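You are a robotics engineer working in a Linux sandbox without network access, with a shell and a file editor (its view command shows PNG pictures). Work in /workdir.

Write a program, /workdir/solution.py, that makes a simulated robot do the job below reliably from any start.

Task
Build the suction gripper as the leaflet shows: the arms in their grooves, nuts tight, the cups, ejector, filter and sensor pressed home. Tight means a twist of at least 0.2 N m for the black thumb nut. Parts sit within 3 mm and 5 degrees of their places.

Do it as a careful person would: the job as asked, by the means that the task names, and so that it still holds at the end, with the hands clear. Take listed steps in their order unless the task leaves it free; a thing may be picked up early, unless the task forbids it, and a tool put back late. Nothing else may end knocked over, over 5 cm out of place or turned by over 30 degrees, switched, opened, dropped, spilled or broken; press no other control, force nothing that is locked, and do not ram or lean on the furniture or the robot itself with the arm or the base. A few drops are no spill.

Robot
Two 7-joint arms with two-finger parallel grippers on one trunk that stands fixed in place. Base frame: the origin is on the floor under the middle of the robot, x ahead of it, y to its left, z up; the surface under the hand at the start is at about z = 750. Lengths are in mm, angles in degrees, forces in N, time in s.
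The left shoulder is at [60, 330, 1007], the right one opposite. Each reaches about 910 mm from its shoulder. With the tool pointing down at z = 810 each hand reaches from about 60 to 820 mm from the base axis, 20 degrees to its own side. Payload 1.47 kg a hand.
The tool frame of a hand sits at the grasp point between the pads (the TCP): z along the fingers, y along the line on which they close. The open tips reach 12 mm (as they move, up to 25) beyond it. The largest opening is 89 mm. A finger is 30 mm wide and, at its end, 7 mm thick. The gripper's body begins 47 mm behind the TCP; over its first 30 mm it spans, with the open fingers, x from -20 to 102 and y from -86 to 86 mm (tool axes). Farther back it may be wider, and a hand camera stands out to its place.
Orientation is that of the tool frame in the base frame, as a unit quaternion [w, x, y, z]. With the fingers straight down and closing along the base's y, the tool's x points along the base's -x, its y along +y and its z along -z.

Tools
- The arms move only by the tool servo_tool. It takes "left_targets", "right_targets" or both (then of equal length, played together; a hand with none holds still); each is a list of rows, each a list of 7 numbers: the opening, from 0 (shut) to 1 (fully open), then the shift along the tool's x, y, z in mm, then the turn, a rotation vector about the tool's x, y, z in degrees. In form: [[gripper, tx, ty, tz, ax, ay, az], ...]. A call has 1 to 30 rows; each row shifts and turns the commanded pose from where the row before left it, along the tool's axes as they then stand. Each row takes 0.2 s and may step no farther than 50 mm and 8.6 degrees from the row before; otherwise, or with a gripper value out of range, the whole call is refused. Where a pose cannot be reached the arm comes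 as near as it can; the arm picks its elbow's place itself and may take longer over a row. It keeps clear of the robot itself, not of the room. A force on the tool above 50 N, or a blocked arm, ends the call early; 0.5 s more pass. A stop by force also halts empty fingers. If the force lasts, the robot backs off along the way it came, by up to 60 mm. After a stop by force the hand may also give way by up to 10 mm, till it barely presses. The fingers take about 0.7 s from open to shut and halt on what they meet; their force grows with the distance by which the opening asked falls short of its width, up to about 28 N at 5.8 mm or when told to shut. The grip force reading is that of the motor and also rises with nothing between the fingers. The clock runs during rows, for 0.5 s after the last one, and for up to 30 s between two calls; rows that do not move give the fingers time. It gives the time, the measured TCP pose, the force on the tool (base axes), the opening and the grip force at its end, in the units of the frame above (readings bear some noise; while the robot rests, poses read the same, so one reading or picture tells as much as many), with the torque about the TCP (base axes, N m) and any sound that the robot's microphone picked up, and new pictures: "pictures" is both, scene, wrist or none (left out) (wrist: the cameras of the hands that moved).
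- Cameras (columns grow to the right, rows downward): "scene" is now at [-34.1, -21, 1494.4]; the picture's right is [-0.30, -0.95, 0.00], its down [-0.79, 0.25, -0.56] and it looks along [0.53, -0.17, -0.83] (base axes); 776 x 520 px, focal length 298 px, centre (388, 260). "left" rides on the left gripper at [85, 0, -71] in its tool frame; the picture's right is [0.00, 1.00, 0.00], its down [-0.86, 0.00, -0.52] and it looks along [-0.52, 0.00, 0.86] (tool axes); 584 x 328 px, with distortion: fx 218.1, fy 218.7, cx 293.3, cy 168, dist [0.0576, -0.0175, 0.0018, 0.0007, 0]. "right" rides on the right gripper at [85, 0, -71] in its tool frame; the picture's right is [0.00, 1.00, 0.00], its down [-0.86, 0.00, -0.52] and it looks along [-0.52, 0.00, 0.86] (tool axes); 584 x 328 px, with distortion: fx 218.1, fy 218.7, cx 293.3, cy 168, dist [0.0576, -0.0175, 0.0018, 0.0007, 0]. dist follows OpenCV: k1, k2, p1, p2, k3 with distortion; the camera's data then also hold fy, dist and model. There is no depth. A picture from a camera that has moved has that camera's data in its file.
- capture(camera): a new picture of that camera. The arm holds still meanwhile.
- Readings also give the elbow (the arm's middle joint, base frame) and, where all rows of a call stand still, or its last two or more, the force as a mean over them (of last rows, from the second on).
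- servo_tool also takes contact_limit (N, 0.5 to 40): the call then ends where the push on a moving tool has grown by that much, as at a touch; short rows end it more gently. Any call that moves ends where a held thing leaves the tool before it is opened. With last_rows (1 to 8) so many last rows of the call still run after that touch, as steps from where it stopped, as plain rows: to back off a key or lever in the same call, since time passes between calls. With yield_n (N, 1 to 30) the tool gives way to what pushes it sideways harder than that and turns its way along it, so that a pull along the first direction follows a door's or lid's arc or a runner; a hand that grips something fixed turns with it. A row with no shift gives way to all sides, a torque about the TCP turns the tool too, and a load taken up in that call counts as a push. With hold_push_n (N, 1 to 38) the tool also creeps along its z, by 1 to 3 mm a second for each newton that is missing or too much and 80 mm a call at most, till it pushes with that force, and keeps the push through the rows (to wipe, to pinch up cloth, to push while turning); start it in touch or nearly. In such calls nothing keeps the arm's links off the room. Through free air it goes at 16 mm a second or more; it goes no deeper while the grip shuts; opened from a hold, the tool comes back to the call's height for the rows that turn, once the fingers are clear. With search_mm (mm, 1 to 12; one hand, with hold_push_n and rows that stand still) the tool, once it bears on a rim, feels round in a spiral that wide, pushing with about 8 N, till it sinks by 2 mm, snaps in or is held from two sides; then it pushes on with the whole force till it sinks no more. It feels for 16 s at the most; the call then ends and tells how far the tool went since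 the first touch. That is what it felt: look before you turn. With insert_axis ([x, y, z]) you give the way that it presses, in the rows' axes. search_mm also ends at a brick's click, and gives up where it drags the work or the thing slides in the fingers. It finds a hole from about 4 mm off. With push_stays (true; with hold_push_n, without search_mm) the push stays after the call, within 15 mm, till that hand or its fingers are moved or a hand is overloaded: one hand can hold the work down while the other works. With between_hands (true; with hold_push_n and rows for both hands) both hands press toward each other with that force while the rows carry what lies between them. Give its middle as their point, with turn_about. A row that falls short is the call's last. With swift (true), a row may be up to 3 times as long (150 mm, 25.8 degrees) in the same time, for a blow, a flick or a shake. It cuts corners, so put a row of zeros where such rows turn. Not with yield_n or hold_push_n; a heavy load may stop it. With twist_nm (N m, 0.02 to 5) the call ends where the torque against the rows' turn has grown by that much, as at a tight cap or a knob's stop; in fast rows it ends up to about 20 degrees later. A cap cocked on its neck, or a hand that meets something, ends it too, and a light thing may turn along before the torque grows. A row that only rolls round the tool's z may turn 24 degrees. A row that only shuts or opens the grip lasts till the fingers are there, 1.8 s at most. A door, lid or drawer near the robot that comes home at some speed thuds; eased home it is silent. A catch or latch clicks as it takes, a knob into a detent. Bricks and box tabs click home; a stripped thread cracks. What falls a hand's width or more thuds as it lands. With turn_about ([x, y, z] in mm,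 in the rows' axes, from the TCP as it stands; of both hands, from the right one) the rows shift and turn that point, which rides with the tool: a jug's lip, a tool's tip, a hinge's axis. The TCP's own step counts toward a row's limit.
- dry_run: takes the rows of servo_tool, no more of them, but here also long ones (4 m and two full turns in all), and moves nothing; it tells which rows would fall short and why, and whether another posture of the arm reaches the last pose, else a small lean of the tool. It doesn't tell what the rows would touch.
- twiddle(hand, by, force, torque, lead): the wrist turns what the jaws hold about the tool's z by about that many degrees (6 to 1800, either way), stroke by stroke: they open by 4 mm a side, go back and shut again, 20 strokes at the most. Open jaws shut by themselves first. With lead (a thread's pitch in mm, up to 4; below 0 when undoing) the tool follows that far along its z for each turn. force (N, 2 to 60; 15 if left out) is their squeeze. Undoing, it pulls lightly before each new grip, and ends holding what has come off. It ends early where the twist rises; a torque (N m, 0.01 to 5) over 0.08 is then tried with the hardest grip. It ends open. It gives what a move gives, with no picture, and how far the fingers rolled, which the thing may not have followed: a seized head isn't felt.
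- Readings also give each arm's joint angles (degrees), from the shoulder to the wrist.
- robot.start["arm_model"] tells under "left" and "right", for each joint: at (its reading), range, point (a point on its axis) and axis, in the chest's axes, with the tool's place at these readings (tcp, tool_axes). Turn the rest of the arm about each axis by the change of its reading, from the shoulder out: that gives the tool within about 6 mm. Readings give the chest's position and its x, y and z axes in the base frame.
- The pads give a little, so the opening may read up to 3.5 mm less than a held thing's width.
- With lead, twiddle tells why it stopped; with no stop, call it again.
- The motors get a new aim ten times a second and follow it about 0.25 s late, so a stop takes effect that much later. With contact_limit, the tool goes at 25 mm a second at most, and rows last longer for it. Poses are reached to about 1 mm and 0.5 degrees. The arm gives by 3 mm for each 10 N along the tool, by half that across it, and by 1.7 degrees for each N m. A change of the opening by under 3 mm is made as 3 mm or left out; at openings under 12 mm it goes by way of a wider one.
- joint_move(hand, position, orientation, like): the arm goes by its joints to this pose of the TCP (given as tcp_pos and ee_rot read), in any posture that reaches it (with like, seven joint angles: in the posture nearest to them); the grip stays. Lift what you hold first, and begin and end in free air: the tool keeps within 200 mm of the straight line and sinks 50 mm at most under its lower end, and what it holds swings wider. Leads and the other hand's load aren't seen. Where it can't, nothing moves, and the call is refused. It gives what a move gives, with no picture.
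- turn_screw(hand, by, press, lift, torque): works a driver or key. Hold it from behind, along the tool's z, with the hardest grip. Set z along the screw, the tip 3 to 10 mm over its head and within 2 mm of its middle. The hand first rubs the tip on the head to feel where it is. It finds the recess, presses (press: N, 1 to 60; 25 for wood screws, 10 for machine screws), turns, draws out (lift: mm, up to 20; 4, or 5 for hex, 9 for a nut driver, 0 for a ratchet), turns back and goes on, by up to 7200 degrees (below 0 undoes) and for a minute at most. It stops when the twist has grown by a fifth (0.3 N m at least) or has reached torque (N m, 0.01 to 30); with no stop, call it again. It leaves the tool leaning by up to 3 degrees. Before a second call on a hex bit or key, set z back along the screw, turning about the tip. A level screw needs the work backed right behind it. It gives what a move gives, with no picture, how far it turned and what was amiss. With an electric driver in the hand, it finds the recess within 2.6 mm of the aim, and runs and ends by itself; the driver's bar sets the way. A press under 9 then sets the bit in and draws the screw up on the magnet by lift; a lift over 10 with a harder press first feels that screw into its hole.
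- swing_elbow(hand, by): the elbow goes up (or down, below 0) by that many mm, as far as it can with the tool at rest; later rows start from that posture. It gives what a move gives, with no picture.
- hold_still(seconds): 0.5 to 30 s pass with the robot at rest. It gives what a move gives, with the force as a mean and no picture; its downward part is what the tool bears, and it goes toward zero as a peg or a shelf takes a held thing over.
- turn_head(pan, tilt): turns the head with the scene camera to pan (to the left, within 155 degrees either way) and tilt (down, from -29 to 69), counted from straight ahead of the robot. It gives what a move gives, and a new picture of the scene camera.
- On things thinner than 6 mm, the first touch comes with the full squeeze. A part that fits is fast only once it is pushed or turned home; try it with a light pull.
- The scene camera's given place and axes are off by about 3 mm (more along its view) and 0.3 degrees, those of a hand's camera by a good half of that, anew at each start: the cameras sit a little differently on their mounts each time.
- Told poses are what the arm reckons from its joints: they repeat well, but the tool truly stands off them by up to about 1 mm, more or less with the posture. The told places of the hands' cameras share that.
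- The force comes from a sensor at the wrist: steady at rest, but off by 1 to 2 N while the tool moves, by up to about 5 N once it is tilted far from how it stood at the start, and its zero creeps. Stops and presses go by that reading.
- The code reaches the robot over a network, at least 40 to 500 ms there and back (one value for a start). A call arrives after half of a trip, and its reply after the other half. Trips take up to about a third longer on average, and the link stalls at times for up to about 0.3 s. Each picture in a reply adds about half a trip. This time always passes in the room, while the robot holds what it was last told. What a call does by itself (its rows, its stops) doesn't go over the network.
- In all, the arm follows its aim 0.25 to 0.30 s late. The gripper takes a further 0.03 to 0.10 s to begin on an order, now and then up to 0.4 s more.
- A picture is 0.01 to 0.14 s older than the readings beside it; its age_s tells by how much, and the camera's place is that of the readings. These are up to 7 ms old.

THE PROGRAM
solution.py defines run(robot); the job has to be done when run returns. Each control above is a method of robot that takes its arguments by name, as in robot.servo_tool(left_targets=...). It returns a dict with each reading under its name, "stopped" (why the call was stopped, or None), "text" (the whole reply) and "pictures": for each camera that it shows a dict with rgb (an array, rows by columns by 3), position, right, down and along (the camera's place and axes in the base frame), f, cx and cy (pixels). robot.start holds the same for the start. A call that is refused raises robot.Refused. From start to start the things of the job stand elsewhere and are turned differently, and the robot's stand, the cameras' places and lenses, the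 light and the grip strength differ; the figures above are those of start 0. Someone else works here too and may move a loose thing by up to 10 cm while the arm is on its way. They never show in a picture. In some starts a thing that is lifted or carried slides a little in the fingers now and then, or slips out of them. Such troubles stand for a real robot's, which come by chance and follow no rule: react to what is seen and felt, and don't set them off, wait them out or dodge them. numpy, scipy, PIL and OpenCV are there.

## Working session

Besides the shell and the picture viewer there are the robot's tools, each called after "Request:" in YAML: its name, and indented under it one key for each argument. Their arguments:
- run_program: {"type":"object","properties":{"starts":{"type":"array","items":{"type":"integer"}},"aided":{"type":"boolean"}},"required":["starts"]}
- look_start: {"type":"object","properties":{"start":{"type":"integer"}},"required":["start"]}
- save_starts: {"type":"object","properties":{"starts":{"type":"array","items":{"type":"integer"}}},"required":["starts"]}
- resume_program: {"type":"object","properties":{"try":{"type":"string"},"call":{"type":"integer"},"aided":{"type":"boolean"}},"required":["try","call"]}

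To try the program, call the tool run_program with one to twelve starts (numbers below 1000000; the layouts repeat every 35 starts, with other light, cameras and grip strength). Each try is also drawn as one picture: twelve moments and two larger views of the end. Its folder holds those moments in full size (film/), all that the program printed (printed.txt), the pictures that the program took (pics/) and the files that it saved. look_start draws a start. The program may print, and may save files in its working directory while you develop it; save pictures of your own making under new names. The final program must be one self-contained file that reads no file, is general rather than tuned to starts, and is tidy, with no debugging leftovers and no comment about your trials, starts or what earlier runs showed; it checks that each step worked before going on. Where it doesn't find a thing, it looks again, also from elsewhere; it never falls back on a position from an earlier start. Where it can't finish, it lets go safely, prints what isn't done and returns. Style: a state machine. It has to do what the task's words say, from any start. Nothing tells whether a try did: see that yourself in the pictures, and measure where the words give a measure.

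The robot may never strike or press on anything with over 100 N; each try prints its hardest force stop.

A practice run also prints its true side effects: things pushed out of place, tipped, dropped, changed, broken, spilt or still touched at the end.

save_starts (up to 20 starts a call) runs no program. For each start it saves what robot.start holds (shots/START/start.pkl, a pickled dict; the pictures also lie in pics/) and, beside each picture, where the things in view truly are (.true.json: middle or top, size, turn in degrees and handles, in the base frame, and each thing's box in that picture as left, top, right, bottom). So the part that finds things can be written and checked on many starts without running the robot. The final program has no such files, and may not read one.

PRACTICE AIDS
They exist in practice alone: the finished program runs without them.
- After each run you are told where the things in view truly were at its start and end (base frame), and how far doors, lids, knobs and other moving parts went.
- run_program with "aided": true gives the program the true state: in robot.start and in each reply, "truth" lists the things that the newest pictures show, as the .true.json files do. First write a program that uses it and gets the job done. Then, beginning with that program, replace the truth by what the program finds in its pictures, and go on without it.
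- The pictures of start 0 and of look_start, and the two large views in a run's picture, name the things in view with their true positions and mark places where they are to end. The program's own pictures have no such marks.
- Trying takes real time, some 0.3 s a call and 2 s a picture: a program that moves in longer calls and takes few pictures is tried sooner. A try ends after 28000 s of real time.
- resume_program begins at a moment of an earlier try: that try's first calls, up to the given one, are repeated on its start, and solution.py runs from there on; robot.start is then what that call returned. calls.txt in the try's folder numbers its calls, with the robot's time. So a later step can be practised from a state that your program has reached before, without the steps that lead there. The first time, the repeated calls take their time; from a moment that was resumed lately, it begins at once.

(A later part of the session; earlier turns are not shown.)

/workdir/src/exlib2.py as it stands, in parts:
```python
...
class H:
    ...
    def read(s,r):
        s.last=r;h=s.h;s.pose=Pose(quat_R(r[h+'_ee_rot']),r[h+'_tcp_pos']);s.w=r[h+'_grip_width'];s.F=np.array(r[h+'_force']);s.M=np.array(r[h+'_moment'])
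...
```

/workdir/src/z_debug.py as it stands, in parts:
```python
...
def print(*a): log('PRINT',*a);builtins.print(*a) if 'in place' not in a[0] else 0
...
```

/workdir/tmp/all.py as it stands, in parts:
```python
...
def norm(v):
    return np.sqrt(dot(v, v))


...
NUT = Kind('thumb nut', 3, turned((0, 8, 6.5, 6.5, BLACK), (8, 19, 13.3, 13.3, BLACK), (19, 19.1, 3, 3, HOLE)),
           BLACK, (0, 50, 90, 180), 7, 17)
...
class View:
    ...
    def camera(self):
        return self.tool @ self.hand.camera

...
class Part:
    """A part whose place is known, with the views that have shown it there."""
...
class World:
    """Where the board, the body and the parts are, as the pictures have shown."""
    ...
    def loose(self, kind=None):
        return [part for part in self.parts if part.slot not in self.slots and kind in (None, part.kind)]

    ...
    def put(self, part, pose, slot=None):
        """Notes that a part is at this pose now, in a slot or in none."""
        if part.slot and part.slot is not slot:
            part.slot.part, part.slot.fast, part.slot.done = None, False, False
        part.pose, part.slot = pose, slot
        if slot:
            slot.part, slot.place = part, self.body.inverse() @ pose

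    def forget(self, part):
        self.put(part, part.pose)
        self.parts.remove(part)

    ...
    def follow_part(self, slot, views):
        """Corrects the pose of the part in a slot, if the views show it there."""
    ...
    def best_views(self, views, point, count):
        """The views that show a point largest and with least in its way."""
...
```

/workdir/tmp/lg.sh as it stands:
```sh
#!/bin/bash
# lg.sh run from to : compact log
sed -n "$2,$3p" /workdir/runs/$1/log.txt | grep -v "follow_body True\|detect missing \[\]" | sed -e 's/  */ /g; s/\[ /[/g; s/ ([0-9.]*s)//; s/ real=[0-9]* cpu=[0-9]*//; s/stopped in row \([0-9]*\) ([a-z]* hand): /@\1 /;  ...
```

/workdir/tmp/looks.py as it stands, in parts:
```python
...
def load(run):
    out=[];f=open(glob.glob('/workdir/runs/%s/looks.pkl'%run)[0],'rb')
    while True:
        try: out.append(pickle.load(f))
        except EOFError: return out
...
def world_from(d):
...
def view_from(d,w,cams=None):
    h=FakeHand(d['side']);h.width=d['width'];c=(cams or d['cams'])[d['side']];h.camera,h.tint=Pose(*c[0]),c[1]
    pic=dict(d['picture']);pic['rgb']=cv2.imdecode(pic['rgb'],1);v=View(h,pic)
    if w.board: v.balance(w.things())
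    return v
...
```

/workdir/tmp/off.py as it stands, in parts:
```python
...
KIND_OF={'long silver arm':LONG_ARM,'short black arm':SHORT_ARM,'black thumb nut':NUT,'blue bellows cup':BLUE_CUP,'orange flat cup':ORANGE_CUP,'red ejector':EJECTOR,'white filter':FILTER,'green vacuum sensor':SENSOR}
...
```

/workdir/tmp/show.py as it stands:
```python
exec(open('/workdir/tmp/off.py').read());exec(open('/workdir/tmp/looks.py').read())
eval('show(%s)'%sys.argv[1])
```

View /workdir/tmp/o.png

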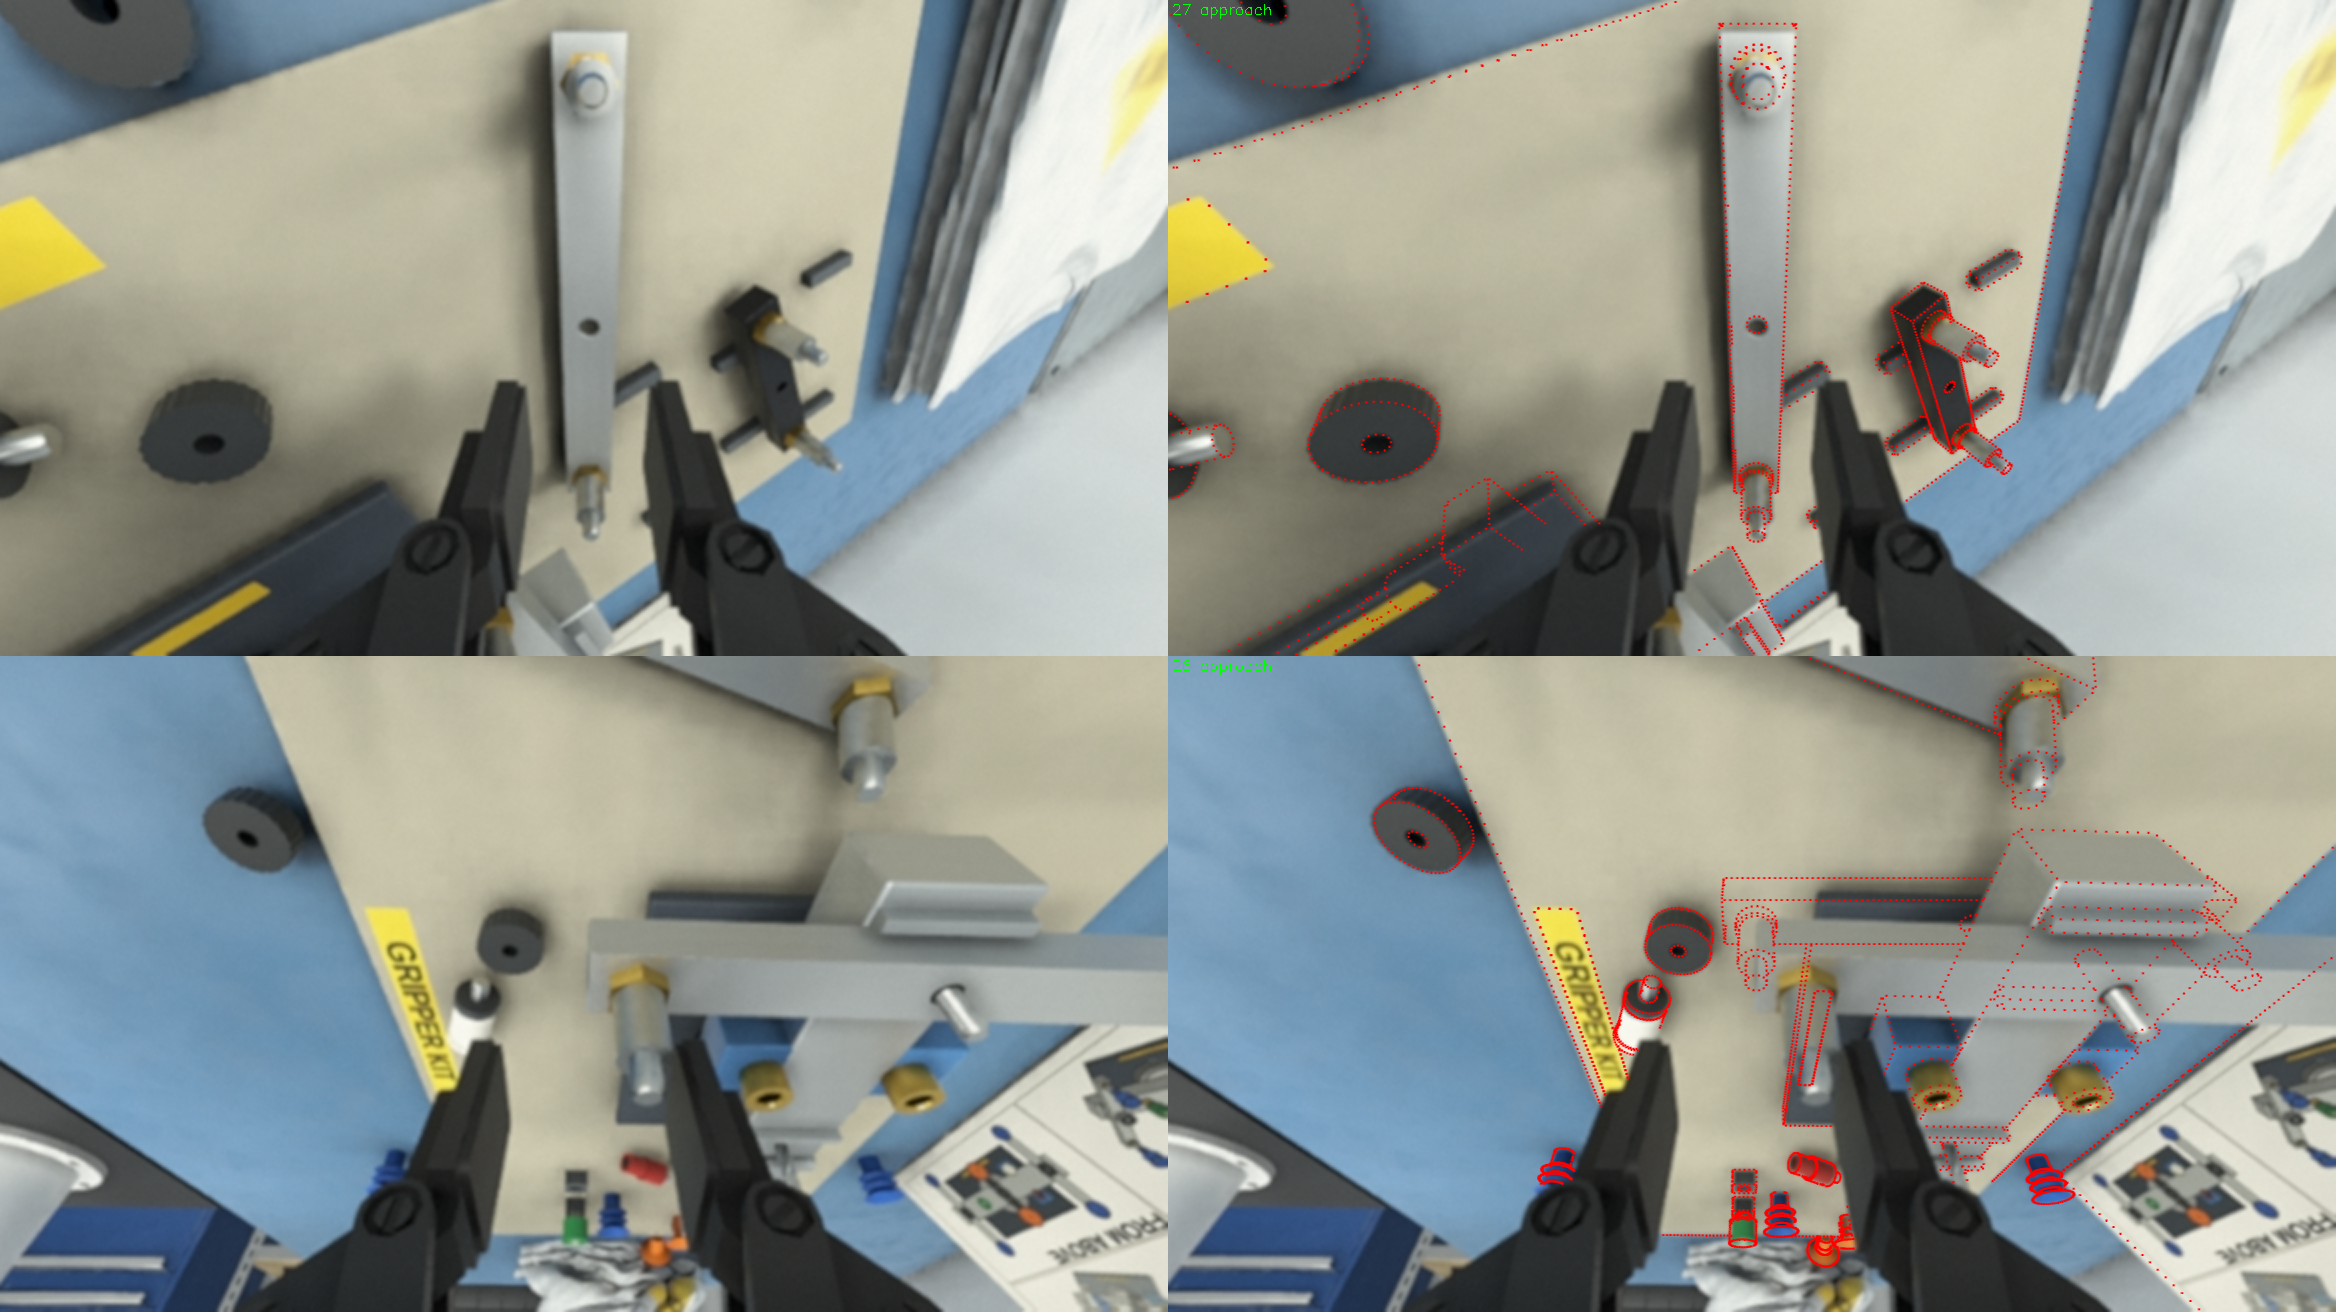

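```bash
cd /workdir; grep -n "PRINT\|pick \|place \|refresh" runs/013_start0/log.txt | sed -e 's/  */ /g; s/\[ /[/g' | cut -c1-170 | sed -n '11,36p'; echo;  grep -n "PRINT\|pick \|place \|refresh" runs/013_start14/log.txt | sed -e 's/  */ /g; s/\[ /[/g' | cut -c1-170 | sed -n '1,20p'; grep -B12 -A3 "ejector is not in the fingers" runs/013_start5/log.txt | sed -e 's/  */ /g; s/\[ /[/g' | cut -c1-170
```

```text
94: pick long arm [655.2 150.1 788.3] -> left arm stages 1: left c9.5 lean 15 alpha 15 roll 0 open 42 at [648.8 150.1 802.4] (0.2s)
105: place left arm tilt 0 left c3.1 lean 15 alpha 15 roll -0 open 42 at [633.9 -58.6 861.8] (0.0s)
132:PRINT The left arm is in place.
134: pick long arm [708.1 -22. 768. ] -> right arm stages 0: none (0.1s)
135: pick long arm [708.1 -22. 768. ] -> None stages 0: none (0.1s)
136: pick short arm [766.6 86. 780.7] -> None stages 2: left c11.4 lean 15 alpha 15 roll 0 open 42 at [761.1 84.5 791.9] (1.4s)
141: refresh short arm True est [766.8 87.2 779.8] tilt 0.0 yaw 16.6 | true err [0.8 1.2 -0.2] tilt 0 yaw 106.0 (0.8s)
142: pick short arm [766.8 87.2 779.8] -> None stages 2: left c10.4 lean 15 alpha 15 roll 0 open 42 at [761.3 85.5 791.1] (0.1s)
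153: place None tilt 0 left c8.7 lean 15 alpha 15 roll -0 open 42 at [364.9 -49.9 783.4] (0.2s)
166: pick long arm [708.1 -22. 768. ] -> right arm stages 0: none (0.1s)
167: pick long arm [708.1 -22. 768. ] -> None stages 0: none (0.1s)
168:PRINT There is no way to take the long arm where it lies.
199: pick long arm [707.5 -22.2 768.8] -> right arm stages 0: none (0.1s)
200: pick long arm [707.5 -22.2 768.8] -> None stages 0: none (0.1s)
201:PRINT There is no way to take the long arm where it lies.
221:PRINT the left hand has no free way to its aim.
227:PRINT the left hand has no free way to its aim.
258: pick long arm [707.5 -22.1 768.2] -> right arm stages 0: none (0.1s)
259: pick long arm [707.5 -22.1 768.2] -> None stages 0: none (0.1s)
260:PRINT There is no way to take the long arm where it lies.
288: pick long arm [707.2 -21.9 768.2] -> right arm stages 0: none (0.1s)
289: pick long arm [707.2 -21.9 768.2] -> None stages 0: none (0.1s)
290:PRINT There is no way to take the long arm where it lies.
321: pick long arm [706.8 -21.7 768.8] -> right arm stages 0: none (0.1s)
322: pick long arm [706.8 -21.7 768.8] -> None stages 0: none (0.1s)
323:PRINT There is no way to take the long arm where it lies.

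54: pick long arm [723.7 229. 781. ] -> left arm stages 1: left c9.0 lean 0 alpha 0 roll 0 open 42 at [723.7 229. 793. ] (0.3s)
59: refresh long arm True est [723.7 229. 781.1] tilt 0.6 yaw 159.3 | true err [-0.3 -0. 1.1] tilt 0 yaw 69.0 (0.7s)
60: pick long arm [723.7 229. 781.1] -> left arm stages 1: left c6.4 lean 1 alpha 0 roll 0 open 42 at [723.8 229. 793.1] (0.2s)
71: place left arm tilt 0 left c2.2 lean 0 alpha 1 roll 0 open 42 at [639.7 -7.7 860.7] (0.0s)
73:PRINT the left arm was stopped on its way: stopped (left hand): the held thing left the tool; the commanded pose is now the measured one.
89: pick long arm [591.2 23.8 769.4] -> left arm stages 3: none (2.1s)
90: pick long arm [729.3 83. 780.7] -> left arm stages 1: left c15.9 lean 15 alpha 15 roll 0 open 42 at [729.5 89.4 794.8] (0.3s)
96: refresh long arm True est [729.3 82.4 780.7] tilt 0.1 yaw 88.6 | true err [-0.7 -0.6 0.7] tilt 0 yaw -1.0 (0.6s)
97: pick long arm [729.3 82.4 780.7] -> left arm stages 1: left c13.4 lean 15 alpha 15 roll 0 open 42 at [729.5 88.8 794.9] (0.1s)
108: place left arm tilt 0 left c6.3 lean 14 alpha 15 roll 0 open 42 at [633. -7.5 862.5] (0.0s)
136:PRINT The left arm is in place.
138: pick long arm [591.2 23.8 769.4] -> right arm stages 0: none (0.1s)
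139: pick long arm [591.2 23.8 769.4] -> None stages 0: none (0.1s)
140:PRINT There is no way to take the long arm where it lies.
168: pick long arm [592.1 24. 768.3] -> right arm stages 0: none (0.1s)
169: pick long arm [592.1 24. 768.3] -> None stages 0: none (0.1s)
170:PRINT There is no way to take the long arm where it lies.
200: pick long arm [591.8 23.7 769.2] -> right arm stages 3: none (2.0s)
201: pick long arm [591.8 23.7 769.2] -> None stages 3: none (1.8s)
202:PRINT There is no way to take the long arm where it lies.
APPROACH t=48 real=96 cpu=25 call=22
 #23 joint r T25.5 p [539. 36.1 904.7] F [0.7 -0.1 0.3] w 88.8 
 #24 joint r T1.2 p [538.6 36.2 845.3] F [0. 0.1 0.5] w 88.8 
 #25 servo r n1 d[0. 0. 0.] T1.4 p [538.4 36.1 844.9] F [0.3 -0.2 0.4] w 39.9 
 #26 look 10
 refresh ejector True est [536.7 43.4 767.6] tilt 90.6 yaw 103.6 | true err [0.7 0.4 0.6] tilt 90 yaw 75.0 (0.3s)
 pick ejector [536.7 43.4 767.6] -> None stages 3: right c16.3 lean 16 alpha 75 roll 0 open 40 at [538.4 36.3 789.5] (0.3s)
GRASP t=76 real=121 cpu=26 call=26
 #27 servo r n1 d[-0. 0.4 -0. ] T2.1 p [538.4 36.1 844.8] F [0.4 -0.1 0. ] w 39.9 
 #28 servo r n9 d[0. -0. -45.] T2.5 p [538.6 35.9 799.7] F [0.2 -0.4 0.5] w 39.9 
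 #29 servo r n7 d[0. -0. -10.] T2.2 p [538.3 35.9 789.8] F [0.4 -0.5 0.5] w 39.9 
 #30 servo r n1 d[0. 0. 0.] T1.4 p [538.3 35.9 789.9] F [0.5 -0.5 0.5] w 0.0 
PRINT the ejector is not in the fingers.
RECOVER t=84 real=130 cpu=26 call=30
 #31 servo r n1 d[0. 0. 0.] T1.4 p [538.3 35.9 789.9] F [0.3 -0.5 0.3] w 39.9 
 #32 servo r n5 d[0. 0. 15.] T1.7 p [538.4 36.3 804.9] F [0.4 -0.3 0.1] w 39.9 
```

```bash
cd /workdir; cat > tmp/t1.py <<'E'
exec(open('/workdir/tmp/off.py').read());exec(open('/workdir/tmp/looks.py').read())
res=collections.defaultdict(list)
for run in ['013_start26','013_start5','013_start9','013_start8','013_start6']:
    L=load(run)
    for n,d in enumerate(L):
        if d['state'] not in('verify','fasten','search') or not d['truth']: continue
        if d['state']=='search' and n%2: continue
        w=world_from(d);v=view_from(d,w)
        for slot in w.slots:
            if slot.carrier and not slot.carrier.part: continue
            if slot.kind is NUT and not w.slots[w.slots.index(slot)-3].part: continue
            seat=w.seat(slot);m=seat(slot.kind.solid.middle)
            if norm(m-v.camera.pos)>300 or not w.best_views([v],m,1): continue
            if norm(m-v.tool.pos)>110 and d['state']!='search': continue
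            true=any(KIND_OF.get(t['name']) is slot.kind and norm(m-t['centre'])<12 for t in d['truth'])
            if true and not slot.part:
                for p in w.loose(slot.kind):
                    if norm(p.middle-m)<40: w.forget(p)
            if not true and slot.part: continue
            old=slot.part;part=old or Part(slot.kind,seat)
            if not old: w.parts.append(part);w.put(part,seat,slot)
            qs=[];tr=World.trace
            def t2(*a,**k):
                r=tr(*a,**k);qs.append(r[1]);return r
            World.trace=t2;w.follow_part(slot,[v]);World.trace=tr
            res[(slot.name if slot.kind is NUT else slot.kind.name,true,'far' if d['state']=='search' else 'near')].append(qs[0])
            if not old: w.forget(part)
for k in sorted(res): print(k,len(res[k]),np.percentile(res[k],[0,10,50,90,100]).round(1))
E
time python tmp/t1.py
```

```text
('blue cup', False, 'far') 208 [-3.6 -3.4 -3.1 -1.1  0. ]
('blue cup', False, 'near') 93 [-3.6 -3.3 -3.1 -1.3  0. ]
('blue cup', True, 'far') 6 [2.4 2.6 3.1 3.2 3.2]
('blue cup', True, 'near') 17 [1.6 2.2 3.1 3.2 3.2]
('ejector', False, 'far') 44 [-3.4 -2.9 -2.7 -2.5  0. ]
('ejector', False, 'near') 41 [-3.  -2.9 -2.9 -2.8 -2.8]
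('filter', False, 'far') 48 [-3.1 -2.9 -2.  -0.4  0. ]
('filter', False, 'near') 40 [-2.7 -2.4 -0.3  0.1  0.2]
('left nut', False, 'near') 5 [-2.9 -2.9 -2.8 -2.6 -2.6]
('left nut', True, 'far') 42 [0.7 1.4 2.2 2.7 3. ]
('left nut', True, 'near') 20 [2.1 2.3 2.4 2.6 2.6]
('long arm', False, 'far') 1 [-1.8 -1.8 -1.8 -1.8 -1.8]
('long arm', True, 'far') 103 [0.5 1.  1.3 1.6 1.9]
('long arm', True, 'near') 50 [1.3 1.4 1.5 1.7 1.9]
('middle nut', False, 'near') 5 [-0.5 -0.5 -0.4 -0.4 -0.4]
('middle nut', True, 'far') 47 [0.1 0.4 0.8 1.4 1.8]
('middle nut', True, 'near') 11 [0.5 0.5 0.7 0.7 0.8]
('orange cup', False, 'far') 104 [-3.6 -3.3 -3.  -0.   0. ]
('orange cup', False, 'near') 32 [-3.3 -3.1 -3.  -0.5 -0.4]
('right nut', False, 'near') 5 [-2.8 -2.8 -2.7 -2.3 -2. ]
('right nut', True, 'far') 61 [0.5 1.5 2.2 2.9 3.3]
('right nut', True, 'near') 20 [2.  2.1 2.2 2.5 2.5]
('sensor', False, 'far') 57 [-3.7 -3.2 -3.1 -0.7  0. ]
('sensor', False, 'near') 41 [-3.2 -3.1 -3.  -0.   0. ]
('short arm', False, 'far') 1 [-2.1 -2.1 -2.1 -2.1 -2.1]
('short arm', True, 'far') 46 [0.5 1.2 1.5 1.7 2.1]
('short arm', True, 'near') 16 [0.9 0.9 1.1 1.9 2. ]
real	1m9.154s
user	1m52.864s
sys	0m0.468s
```

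```bash
cd /workdir; grep -h -A1 "n2[0-9] d\[ *-\?0\. *-\?0\. *-3" runs/013_*/log.txt | grep "n2[0-9] d" | sed -e 's/  */ /g; s/\[ /[/g; s/stopped in row//' | cut -c1-120; tmp/lg.sh 013_start0 214 228; grep -n -B14 "trace filter q-0.9" runs/013_start26/log.txt | sed -e 's/  */ /g; s/\[ /[/g' | cut -c1-170
```

```text
 #78 servo l n22 d[-0. 0. -32.1] T5.0 p [633.2 -58.1 861.6] F [-0.7 -0.1 -0.3] w 20.0 
 #83 servo l n22 d[0. 0. -32.3] T5.0 p [633.9 -7.9 862.1] F [-0.2 0.1 0.5] w 19.9 
 #61 servo l n21 d[0. -0. -30.8] T5.0 p [640.9 42.6 857.9] F [0.1 -0.2 -1.4] w 19.9 
 #103 servo r n23 d[-0. -0. -33.5] T5.5 p [641.2 -181.9 860. ] F [0.1 -0.2 3.5] w 19.9 
 #126 servo l n21 d[-0. 0. -31.5] T5.0 p [634.1 -69.3 863.9] F [0. -0.3 -1.5] w 19.9 
 #87 servo l n22 d[0. -0. -31.8] T1.9 p [640.3 -8.8 882.1] F [-0.1 0.2 0.4] w 0.0  8 (left hand): the held thing left th
 #197 servo r n20 d[0. -0. -30.] T3.2 p [319.7 -140.8 784.2] F [-0.2 0. -0.9] w 20.0  12 (right hand): TOUCH
 #78 servo l n22 d[-0. 0. -31.6] T5.2 p [640.3 42.5 863.8] F [-2.3 2.2 2.8] w 20.1 
 #105 servo l n21 d[-0. -0. -31.3] T5.0 p [598.4 -181.6 859.6] F [0.3 0. -1.3] w 20.1 
 #128 servo l n22 d[0. -0. -31.9] T5.2 p [634.1 -69.8 862.8] F [0. 0.1 -0.1] w 20.1 
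 #100 servo l n22 d[-0. 0. -32.1] T5.2 p [683.1 -58.2 863.8] F [0. 0.5 0. ] w 20.1  22 (left hand): TOUCH
 #126 servo r n22 d[0. 0. -32.4] T2.3 p [648.7 -281.7 885. ] F [0. -0.4 -1.8] w 20.1  8 (right hand): TOUCH
 #152 servo r n22 d[0. 0. -32.7] T5.1 p [682.9 -170.3 864.1] F [-0.7 -0.3 2.6] w 20.1 
 #121 servo l n22 d[-0. 0. -32.4] T5.0 p [639.9 -8.1 857.1] F [-0.4 1.1 1.5] w 20.0 
 #163 servo r n22 d[0. 0. -32.5] T5.0 p [641.6 -231.6 857.8] F [-1.3 -0.2 3.2] w 20.0 
 #186 servo r n22 d[0. -0. -32.7] T4.0 p [633.3 -119.8 875.1] F [0.1 0.3 -1.1] w 20.0  17 (right hand): TOUCH
 #61 servo l n22 d[-0. 0. -31.6] T5.1 p [640.2 -8.9 857.1] F [0.2 -0.1 -0.6] w 20.0 
 #84 servo l n21 d[-0. -0. -30.9] T4.8 p [590.8 -232.6 860.7] F [0.9 -0.2 -0.5] w 20.0 
 #108 servo l n22 d[-0. 0. -31.8] T5.1 p [633.4 -120.9 863. ] F [1. 0.7 1.1] w 20.0 
 #136 joint l T3.6 p [509.9 205.7 990. ] F [0. -0.7 -0.7] w 88.4 
 #137 look 40
 #138 joint l T2.0 p [390.4 -85.3 926.6] F [-0.2 -1.1 -1.2] w 88.4 
 #139 look 41
 #140 joint l T3.4 p [458.8 241.7 1044.9] F [0.3 -0.7 -1.6] w 88.4 
 #141 joint l T3.5 p [516.8 227.9 985.1] F [0. -0.2 -1.8] w 88.4 
 #142 look 42
PRINT the left hand has no free way to its aim.
RECOVER t=254 call=142
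 #143 l n5 d[-0. 5.1 14.1] T2.0 p [517. 233.8 999.4] F [0.1 -0.4 -1.7] w 88.4 
 #144 l n8 d[-0.1 13.6 37.6] T2.2 p [517.2 247.1 1037.1] F [0.1 -0.4 -1.7] w 88.4 
CHOOSE t=258 call=144
SEARCH t=258 call=144
PRINT the left hand has no free way to its aim.
RECOVER t=258 call=144
599- #346 joint r T2.1 p [510.6 -119.8 844. ] F [-0.1 -0.9 1.4] w 88.5 
600- #347 servo r n1 d[0. 0. 0.] T1.4 p [510.7 -120.3 844.3] F [-0.3 -0.8 1.3] w 43.8 
601- #348 look 105
602- refresh filter True est [522.4 -119.2 769.2] tilt 89.0 yaw -176.9 | true err [1.4 -1.2 0.2] tilt 90 yaw 93.0 (0.3s)
603- pick filter [522.4 -119.2 769.2] -> None stages 2: right c22.5 lean 44 alpha 45 roll 0 open 44 at [510.8 -119.8 789.9] (0.2s)
604-GRASP t=709 real=1074 cpu=81 call=348
605- #349 servo r n1 d[-0. 0.5 0.1] T2.1 p [510.9 -120.3 844.5] F [-0.4 -1. 1.2] w 43.8 
606- #350 servo r n9 d[-0. 0. -45.] T2.6 p [510.1 -119.6 799.4] F [-0.2 -1. 1.2] w 43.8 
607- #351 servo r n7 d[-0. 0. -10.] T2.3 p [510.6 -119.7 789.1] F [-0.1 -1. 1.6] w 43.8 
608- #352 servo r n1 d[0. 0. 0.] T1.4 p [510.6 -119.7 789.6] F [-0.1 -0.9 1.5] w 20.3 
609- #353 servo r n5 d[0. 0. 15.] T1.8 p [510.4 -120. 804.6] F [-0.3 -0.9 1.4] w 20.3 
610- #354 servo r n8 d[0. 0. 40.] T2.5 p [510.5 -119.6 844.8] F [0. -1.1 1.3] w 20.3 
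611-CARRY t=722 real=1089 cpu=81 call=354
612- #355 look 106
613: trace filter q-0.9 est [534.8 -118.5 842.7] tilt 85.7 yaw -176.8 | true err [13.8 0.5 17.7] tilt 90 yaw 92.0 (0.1s)
```

```bash
cd /workdir; python tmp/show.py "'013_start26',[105,106,107,108],zoom=2,size=30,cols=4,plain=False"; grep "trace filter\|trace sensor\|trace ejector" runs/013_*/log.txt | sed -e 's/  */ /g; s/\[ /[/g' | cut -c10-150; cat tmp/learn.py | head -60
```

```text
start26/log.txt: trace ejector q2.4 est [655.9 -238.6 821.8] tilt 90.6 yaw 158.4 | true err [-0.1 0.4 -0.2] tilt 90 yaw -99.0 (0.0s)
start26/log.txt: trace ejector q2.6 est [410. -340.2 785.9] tilt 90.2 yaw 150.0 | true err [-0. 0.8 -0.1] tilt 89 yaw -93.0 (0.1s)
start26/log.txt: trace filter q-0.9 est [534.8 -118.5 842.7] tilt 85.7 yaw -176.8 | true err [13.8 0.5 17.7] tilt 90 yaw 92.0 (0.1s)
start26/log.txt: trace filter q-0.2 est [467.4 -144.8 1009.6] tilt 89.9 yaw -175.9 | true err [1.4 -0.8 0.6] tilt 90 yaw 92.0 (0.0s)
start26/log.txt: trace filter q2.0 est [552.1 -331.1 819.5] tilt 0.4 yaw -176.7 | true err [1.1 -0.1 0.5] tilt 1 yaw -110.0 (0.1s)
start26/log.txt: trace filter q2.3 est [550.4 -332. 803.3] tilt 0.4 yaw 168.3 | true err [0.4 0. 0.3] tilt 1 yaw -110.0 (0.1s)
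start26/log.txt: trace filter q2.3 est [550.8 -332.1 795.6] tilt 0.2 yaw 30.3 | true err [0.8 -0.1 0.6] tilt 1 yaw -110.0 (0.0s)
start4/log.txt: trace sensor q2.4 est [529.2 -246.1 824.8] tilt 90.9 yaw 148.4 | true err [2.2 -1.1 0.8] tilt 90 yaw 59.0 (0.0s)
start4/log.txt: trace sensor q2.4 est [529.3 -246.4 879.3] tilt 91.2 yaw 148.3 | true err [1.3 -1.4 1.3] tilt 90 yaw 59.0 (0.0s)
start4/log.txt: trace sensor q2.3 est [551.3 -382.5 815.2] tilt 0.5 yaw -88.0 | true err [0.3 -0.5 -0.8] tilt 1 yaw -99.0 (0.0s)
start4/log.txt: trace sensor q2.3 est [550.6 -382.5 799.9] tilt 0.7 yaw 56.8 | true err [0.6 -0.5 -0.1] tilt 1 yaw -98.0 (0.0s)
start4/log.txt: trace sensor q2.3 est [549.9 -381.8 791.4] tilt 0.7 yaw -149.9 | true err [-0.1 -0.8 -0.6] tilt 1 yaw -98.0 (0.0s)
start8/log.txt: trace ejector q2.7 est [752. -311.2 822.4] tilt 89.7 yaw 9.1 | true err [-0. -1.2 0.4] tilt 90 yaw 97.0 (0.0s)
start8/log.txt: trace ejector q2.7 est [390.3 -211. 786.4] tilt 88.9 yaw 30.0 | true err [0.3 -1. -0.6] tilt 90 yaw 117.0 (0.0s)
exec(open('tmp/off.py').read())
def collect(files):
    D={m:[] for m in range(20)}
    for f in files:
        s,H,V,W=load_world(f)
        for v in V:
            P=Patch(v,W.things());F=np.stack(P.features,-1)
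            near=cv2.dilate((P.material==FINGER).view(np.uint8),np.ones((9,9),np.uint8))>0
            for m in np.unique(P.material):
                n=5 if m in(TABLE,BOARD,CLOTH,PAPER) else 13 if m==FINGER else 3
                k=cv2.erode((P.material==m).view(np.uint8),np.ones((n,n),np.uint8))>0
                if m!=FINGER: k&=~near
                if m==TABLE:
                    p=W.board.inverse()(P.eye+P.rays*np.minimum(P.depth,2000)[...,None]);k&=(p[...,0]>-400)&(p[...,0]<260)&(abs(p[...,1])<480)
                if m in (TABLE,BOARD):
                    close=cv2.dilate((~np.isin(P.material,(TABLE,BOARD,FINGER,OTHER,YELLOW))).view(np.uint8),np.ones((17,17),np.uint8))>0
                    k&=close|(np.random.default_rng(0).random(k.shape)<.12)
                x=F[k];cap=1500 if n>3 else 500
                if len(x)>cap: x=x[np.random.default_rng(0).choice(len(x),cap,False)]
                D[m].append(x)
    return {m:np.vstack(x).astype(float) for m,x in D.items() if x}
def em(x,m,one=0):
    x=x[np.random.default_rng(0).permutation(len(x))[:40000]]
    r=(x[:,0]>np.percentile(x[:,0],12 if m in(TABLE,BOARD) else 35)).astype(float);r=r*0+.5 if one else r;R=np.c_[r,1-r];U=np.ones_like(R)
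    for it in range(25):
        rows=[];L=[]
        for c in (0,1):
            w=R[:,c]*U[:,c];mu=(w@x)/w.sum();d=x-mu;sl=(w*d[:,0])@d[:,1:]/((w*d[:,0])@d[:,0]);e=np.c_[d[:,0],d[:,1:]-d[:,:1]*sl]
            sd=np.sqrt(w@e**2/R[:,c].sum()+np.square((.06,.012,.012)));off=((e/sd)**2).sum(1);sh=np.clip(R[:,c].mean(),.05,.95)
            U[:,c]=11/(8+off);L.append(np.log(sh/sd.prod())-2.76-5.5*np.log1p(off/8));rows.append(np.r_[sh,mu,sd,sl])
        L=np.exp(np.array(L).T);R=L/(L.sum(1,keepdims=True)+np.exp(-5))
    return np.array(rows)
for it in range(int(sys.argv[2])):
    D=collect(sorted(glob.glob(sys.argv[1])))
    for m,x in D.items():
        if m in (HOLE,): COLOURS[m]=[[.7,3.5,0,0,.3,.04,.05,0,0],[.3,3.8,.1,-.3,.4,.1,.25,0,0]]
        elif m==CLOTH: COLOURS[m]=[[.8,5.33,0,0,.25,.02,.02,.04,-.02],[.2,4.4,-.01,0,.4,.03,.04,0,0]]
        elif m==OTHER: COLOURS[m]=[[.5,4.9,0,0,.8,.15,.15,0,0]]*2
        elif m in (TABLE,BOARD):
            cut=np.percentile(x[:,0],10);a=em(x[x[:,0]>cut],m,1)[0];b=em(x[x[:,0]<=cut],m,1)[0];a[0]=.88;b[0]=.12;b[4]=.33;COLOURS[m]=a,b
        else: COLOURS[m]=em(x,m)
    off=COLOURS[BOARD,0,1:4]-(5.25,.04,-.11);COLOURS[:,:,1:4]-=off*(np.arange(20)[:,None,None]!=OTHER)*(np.arange(20)[:,None,None]!=HOLE)
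open('src/colours.txt','w').write(''.join('    %s,  # %s\n'%(', '.join('%d'%round(100*x) for x in COLOURS[m].ravel()),NAMES[m].lower()) for m in range(20)))
print(open('src/colours.txt').read())
```

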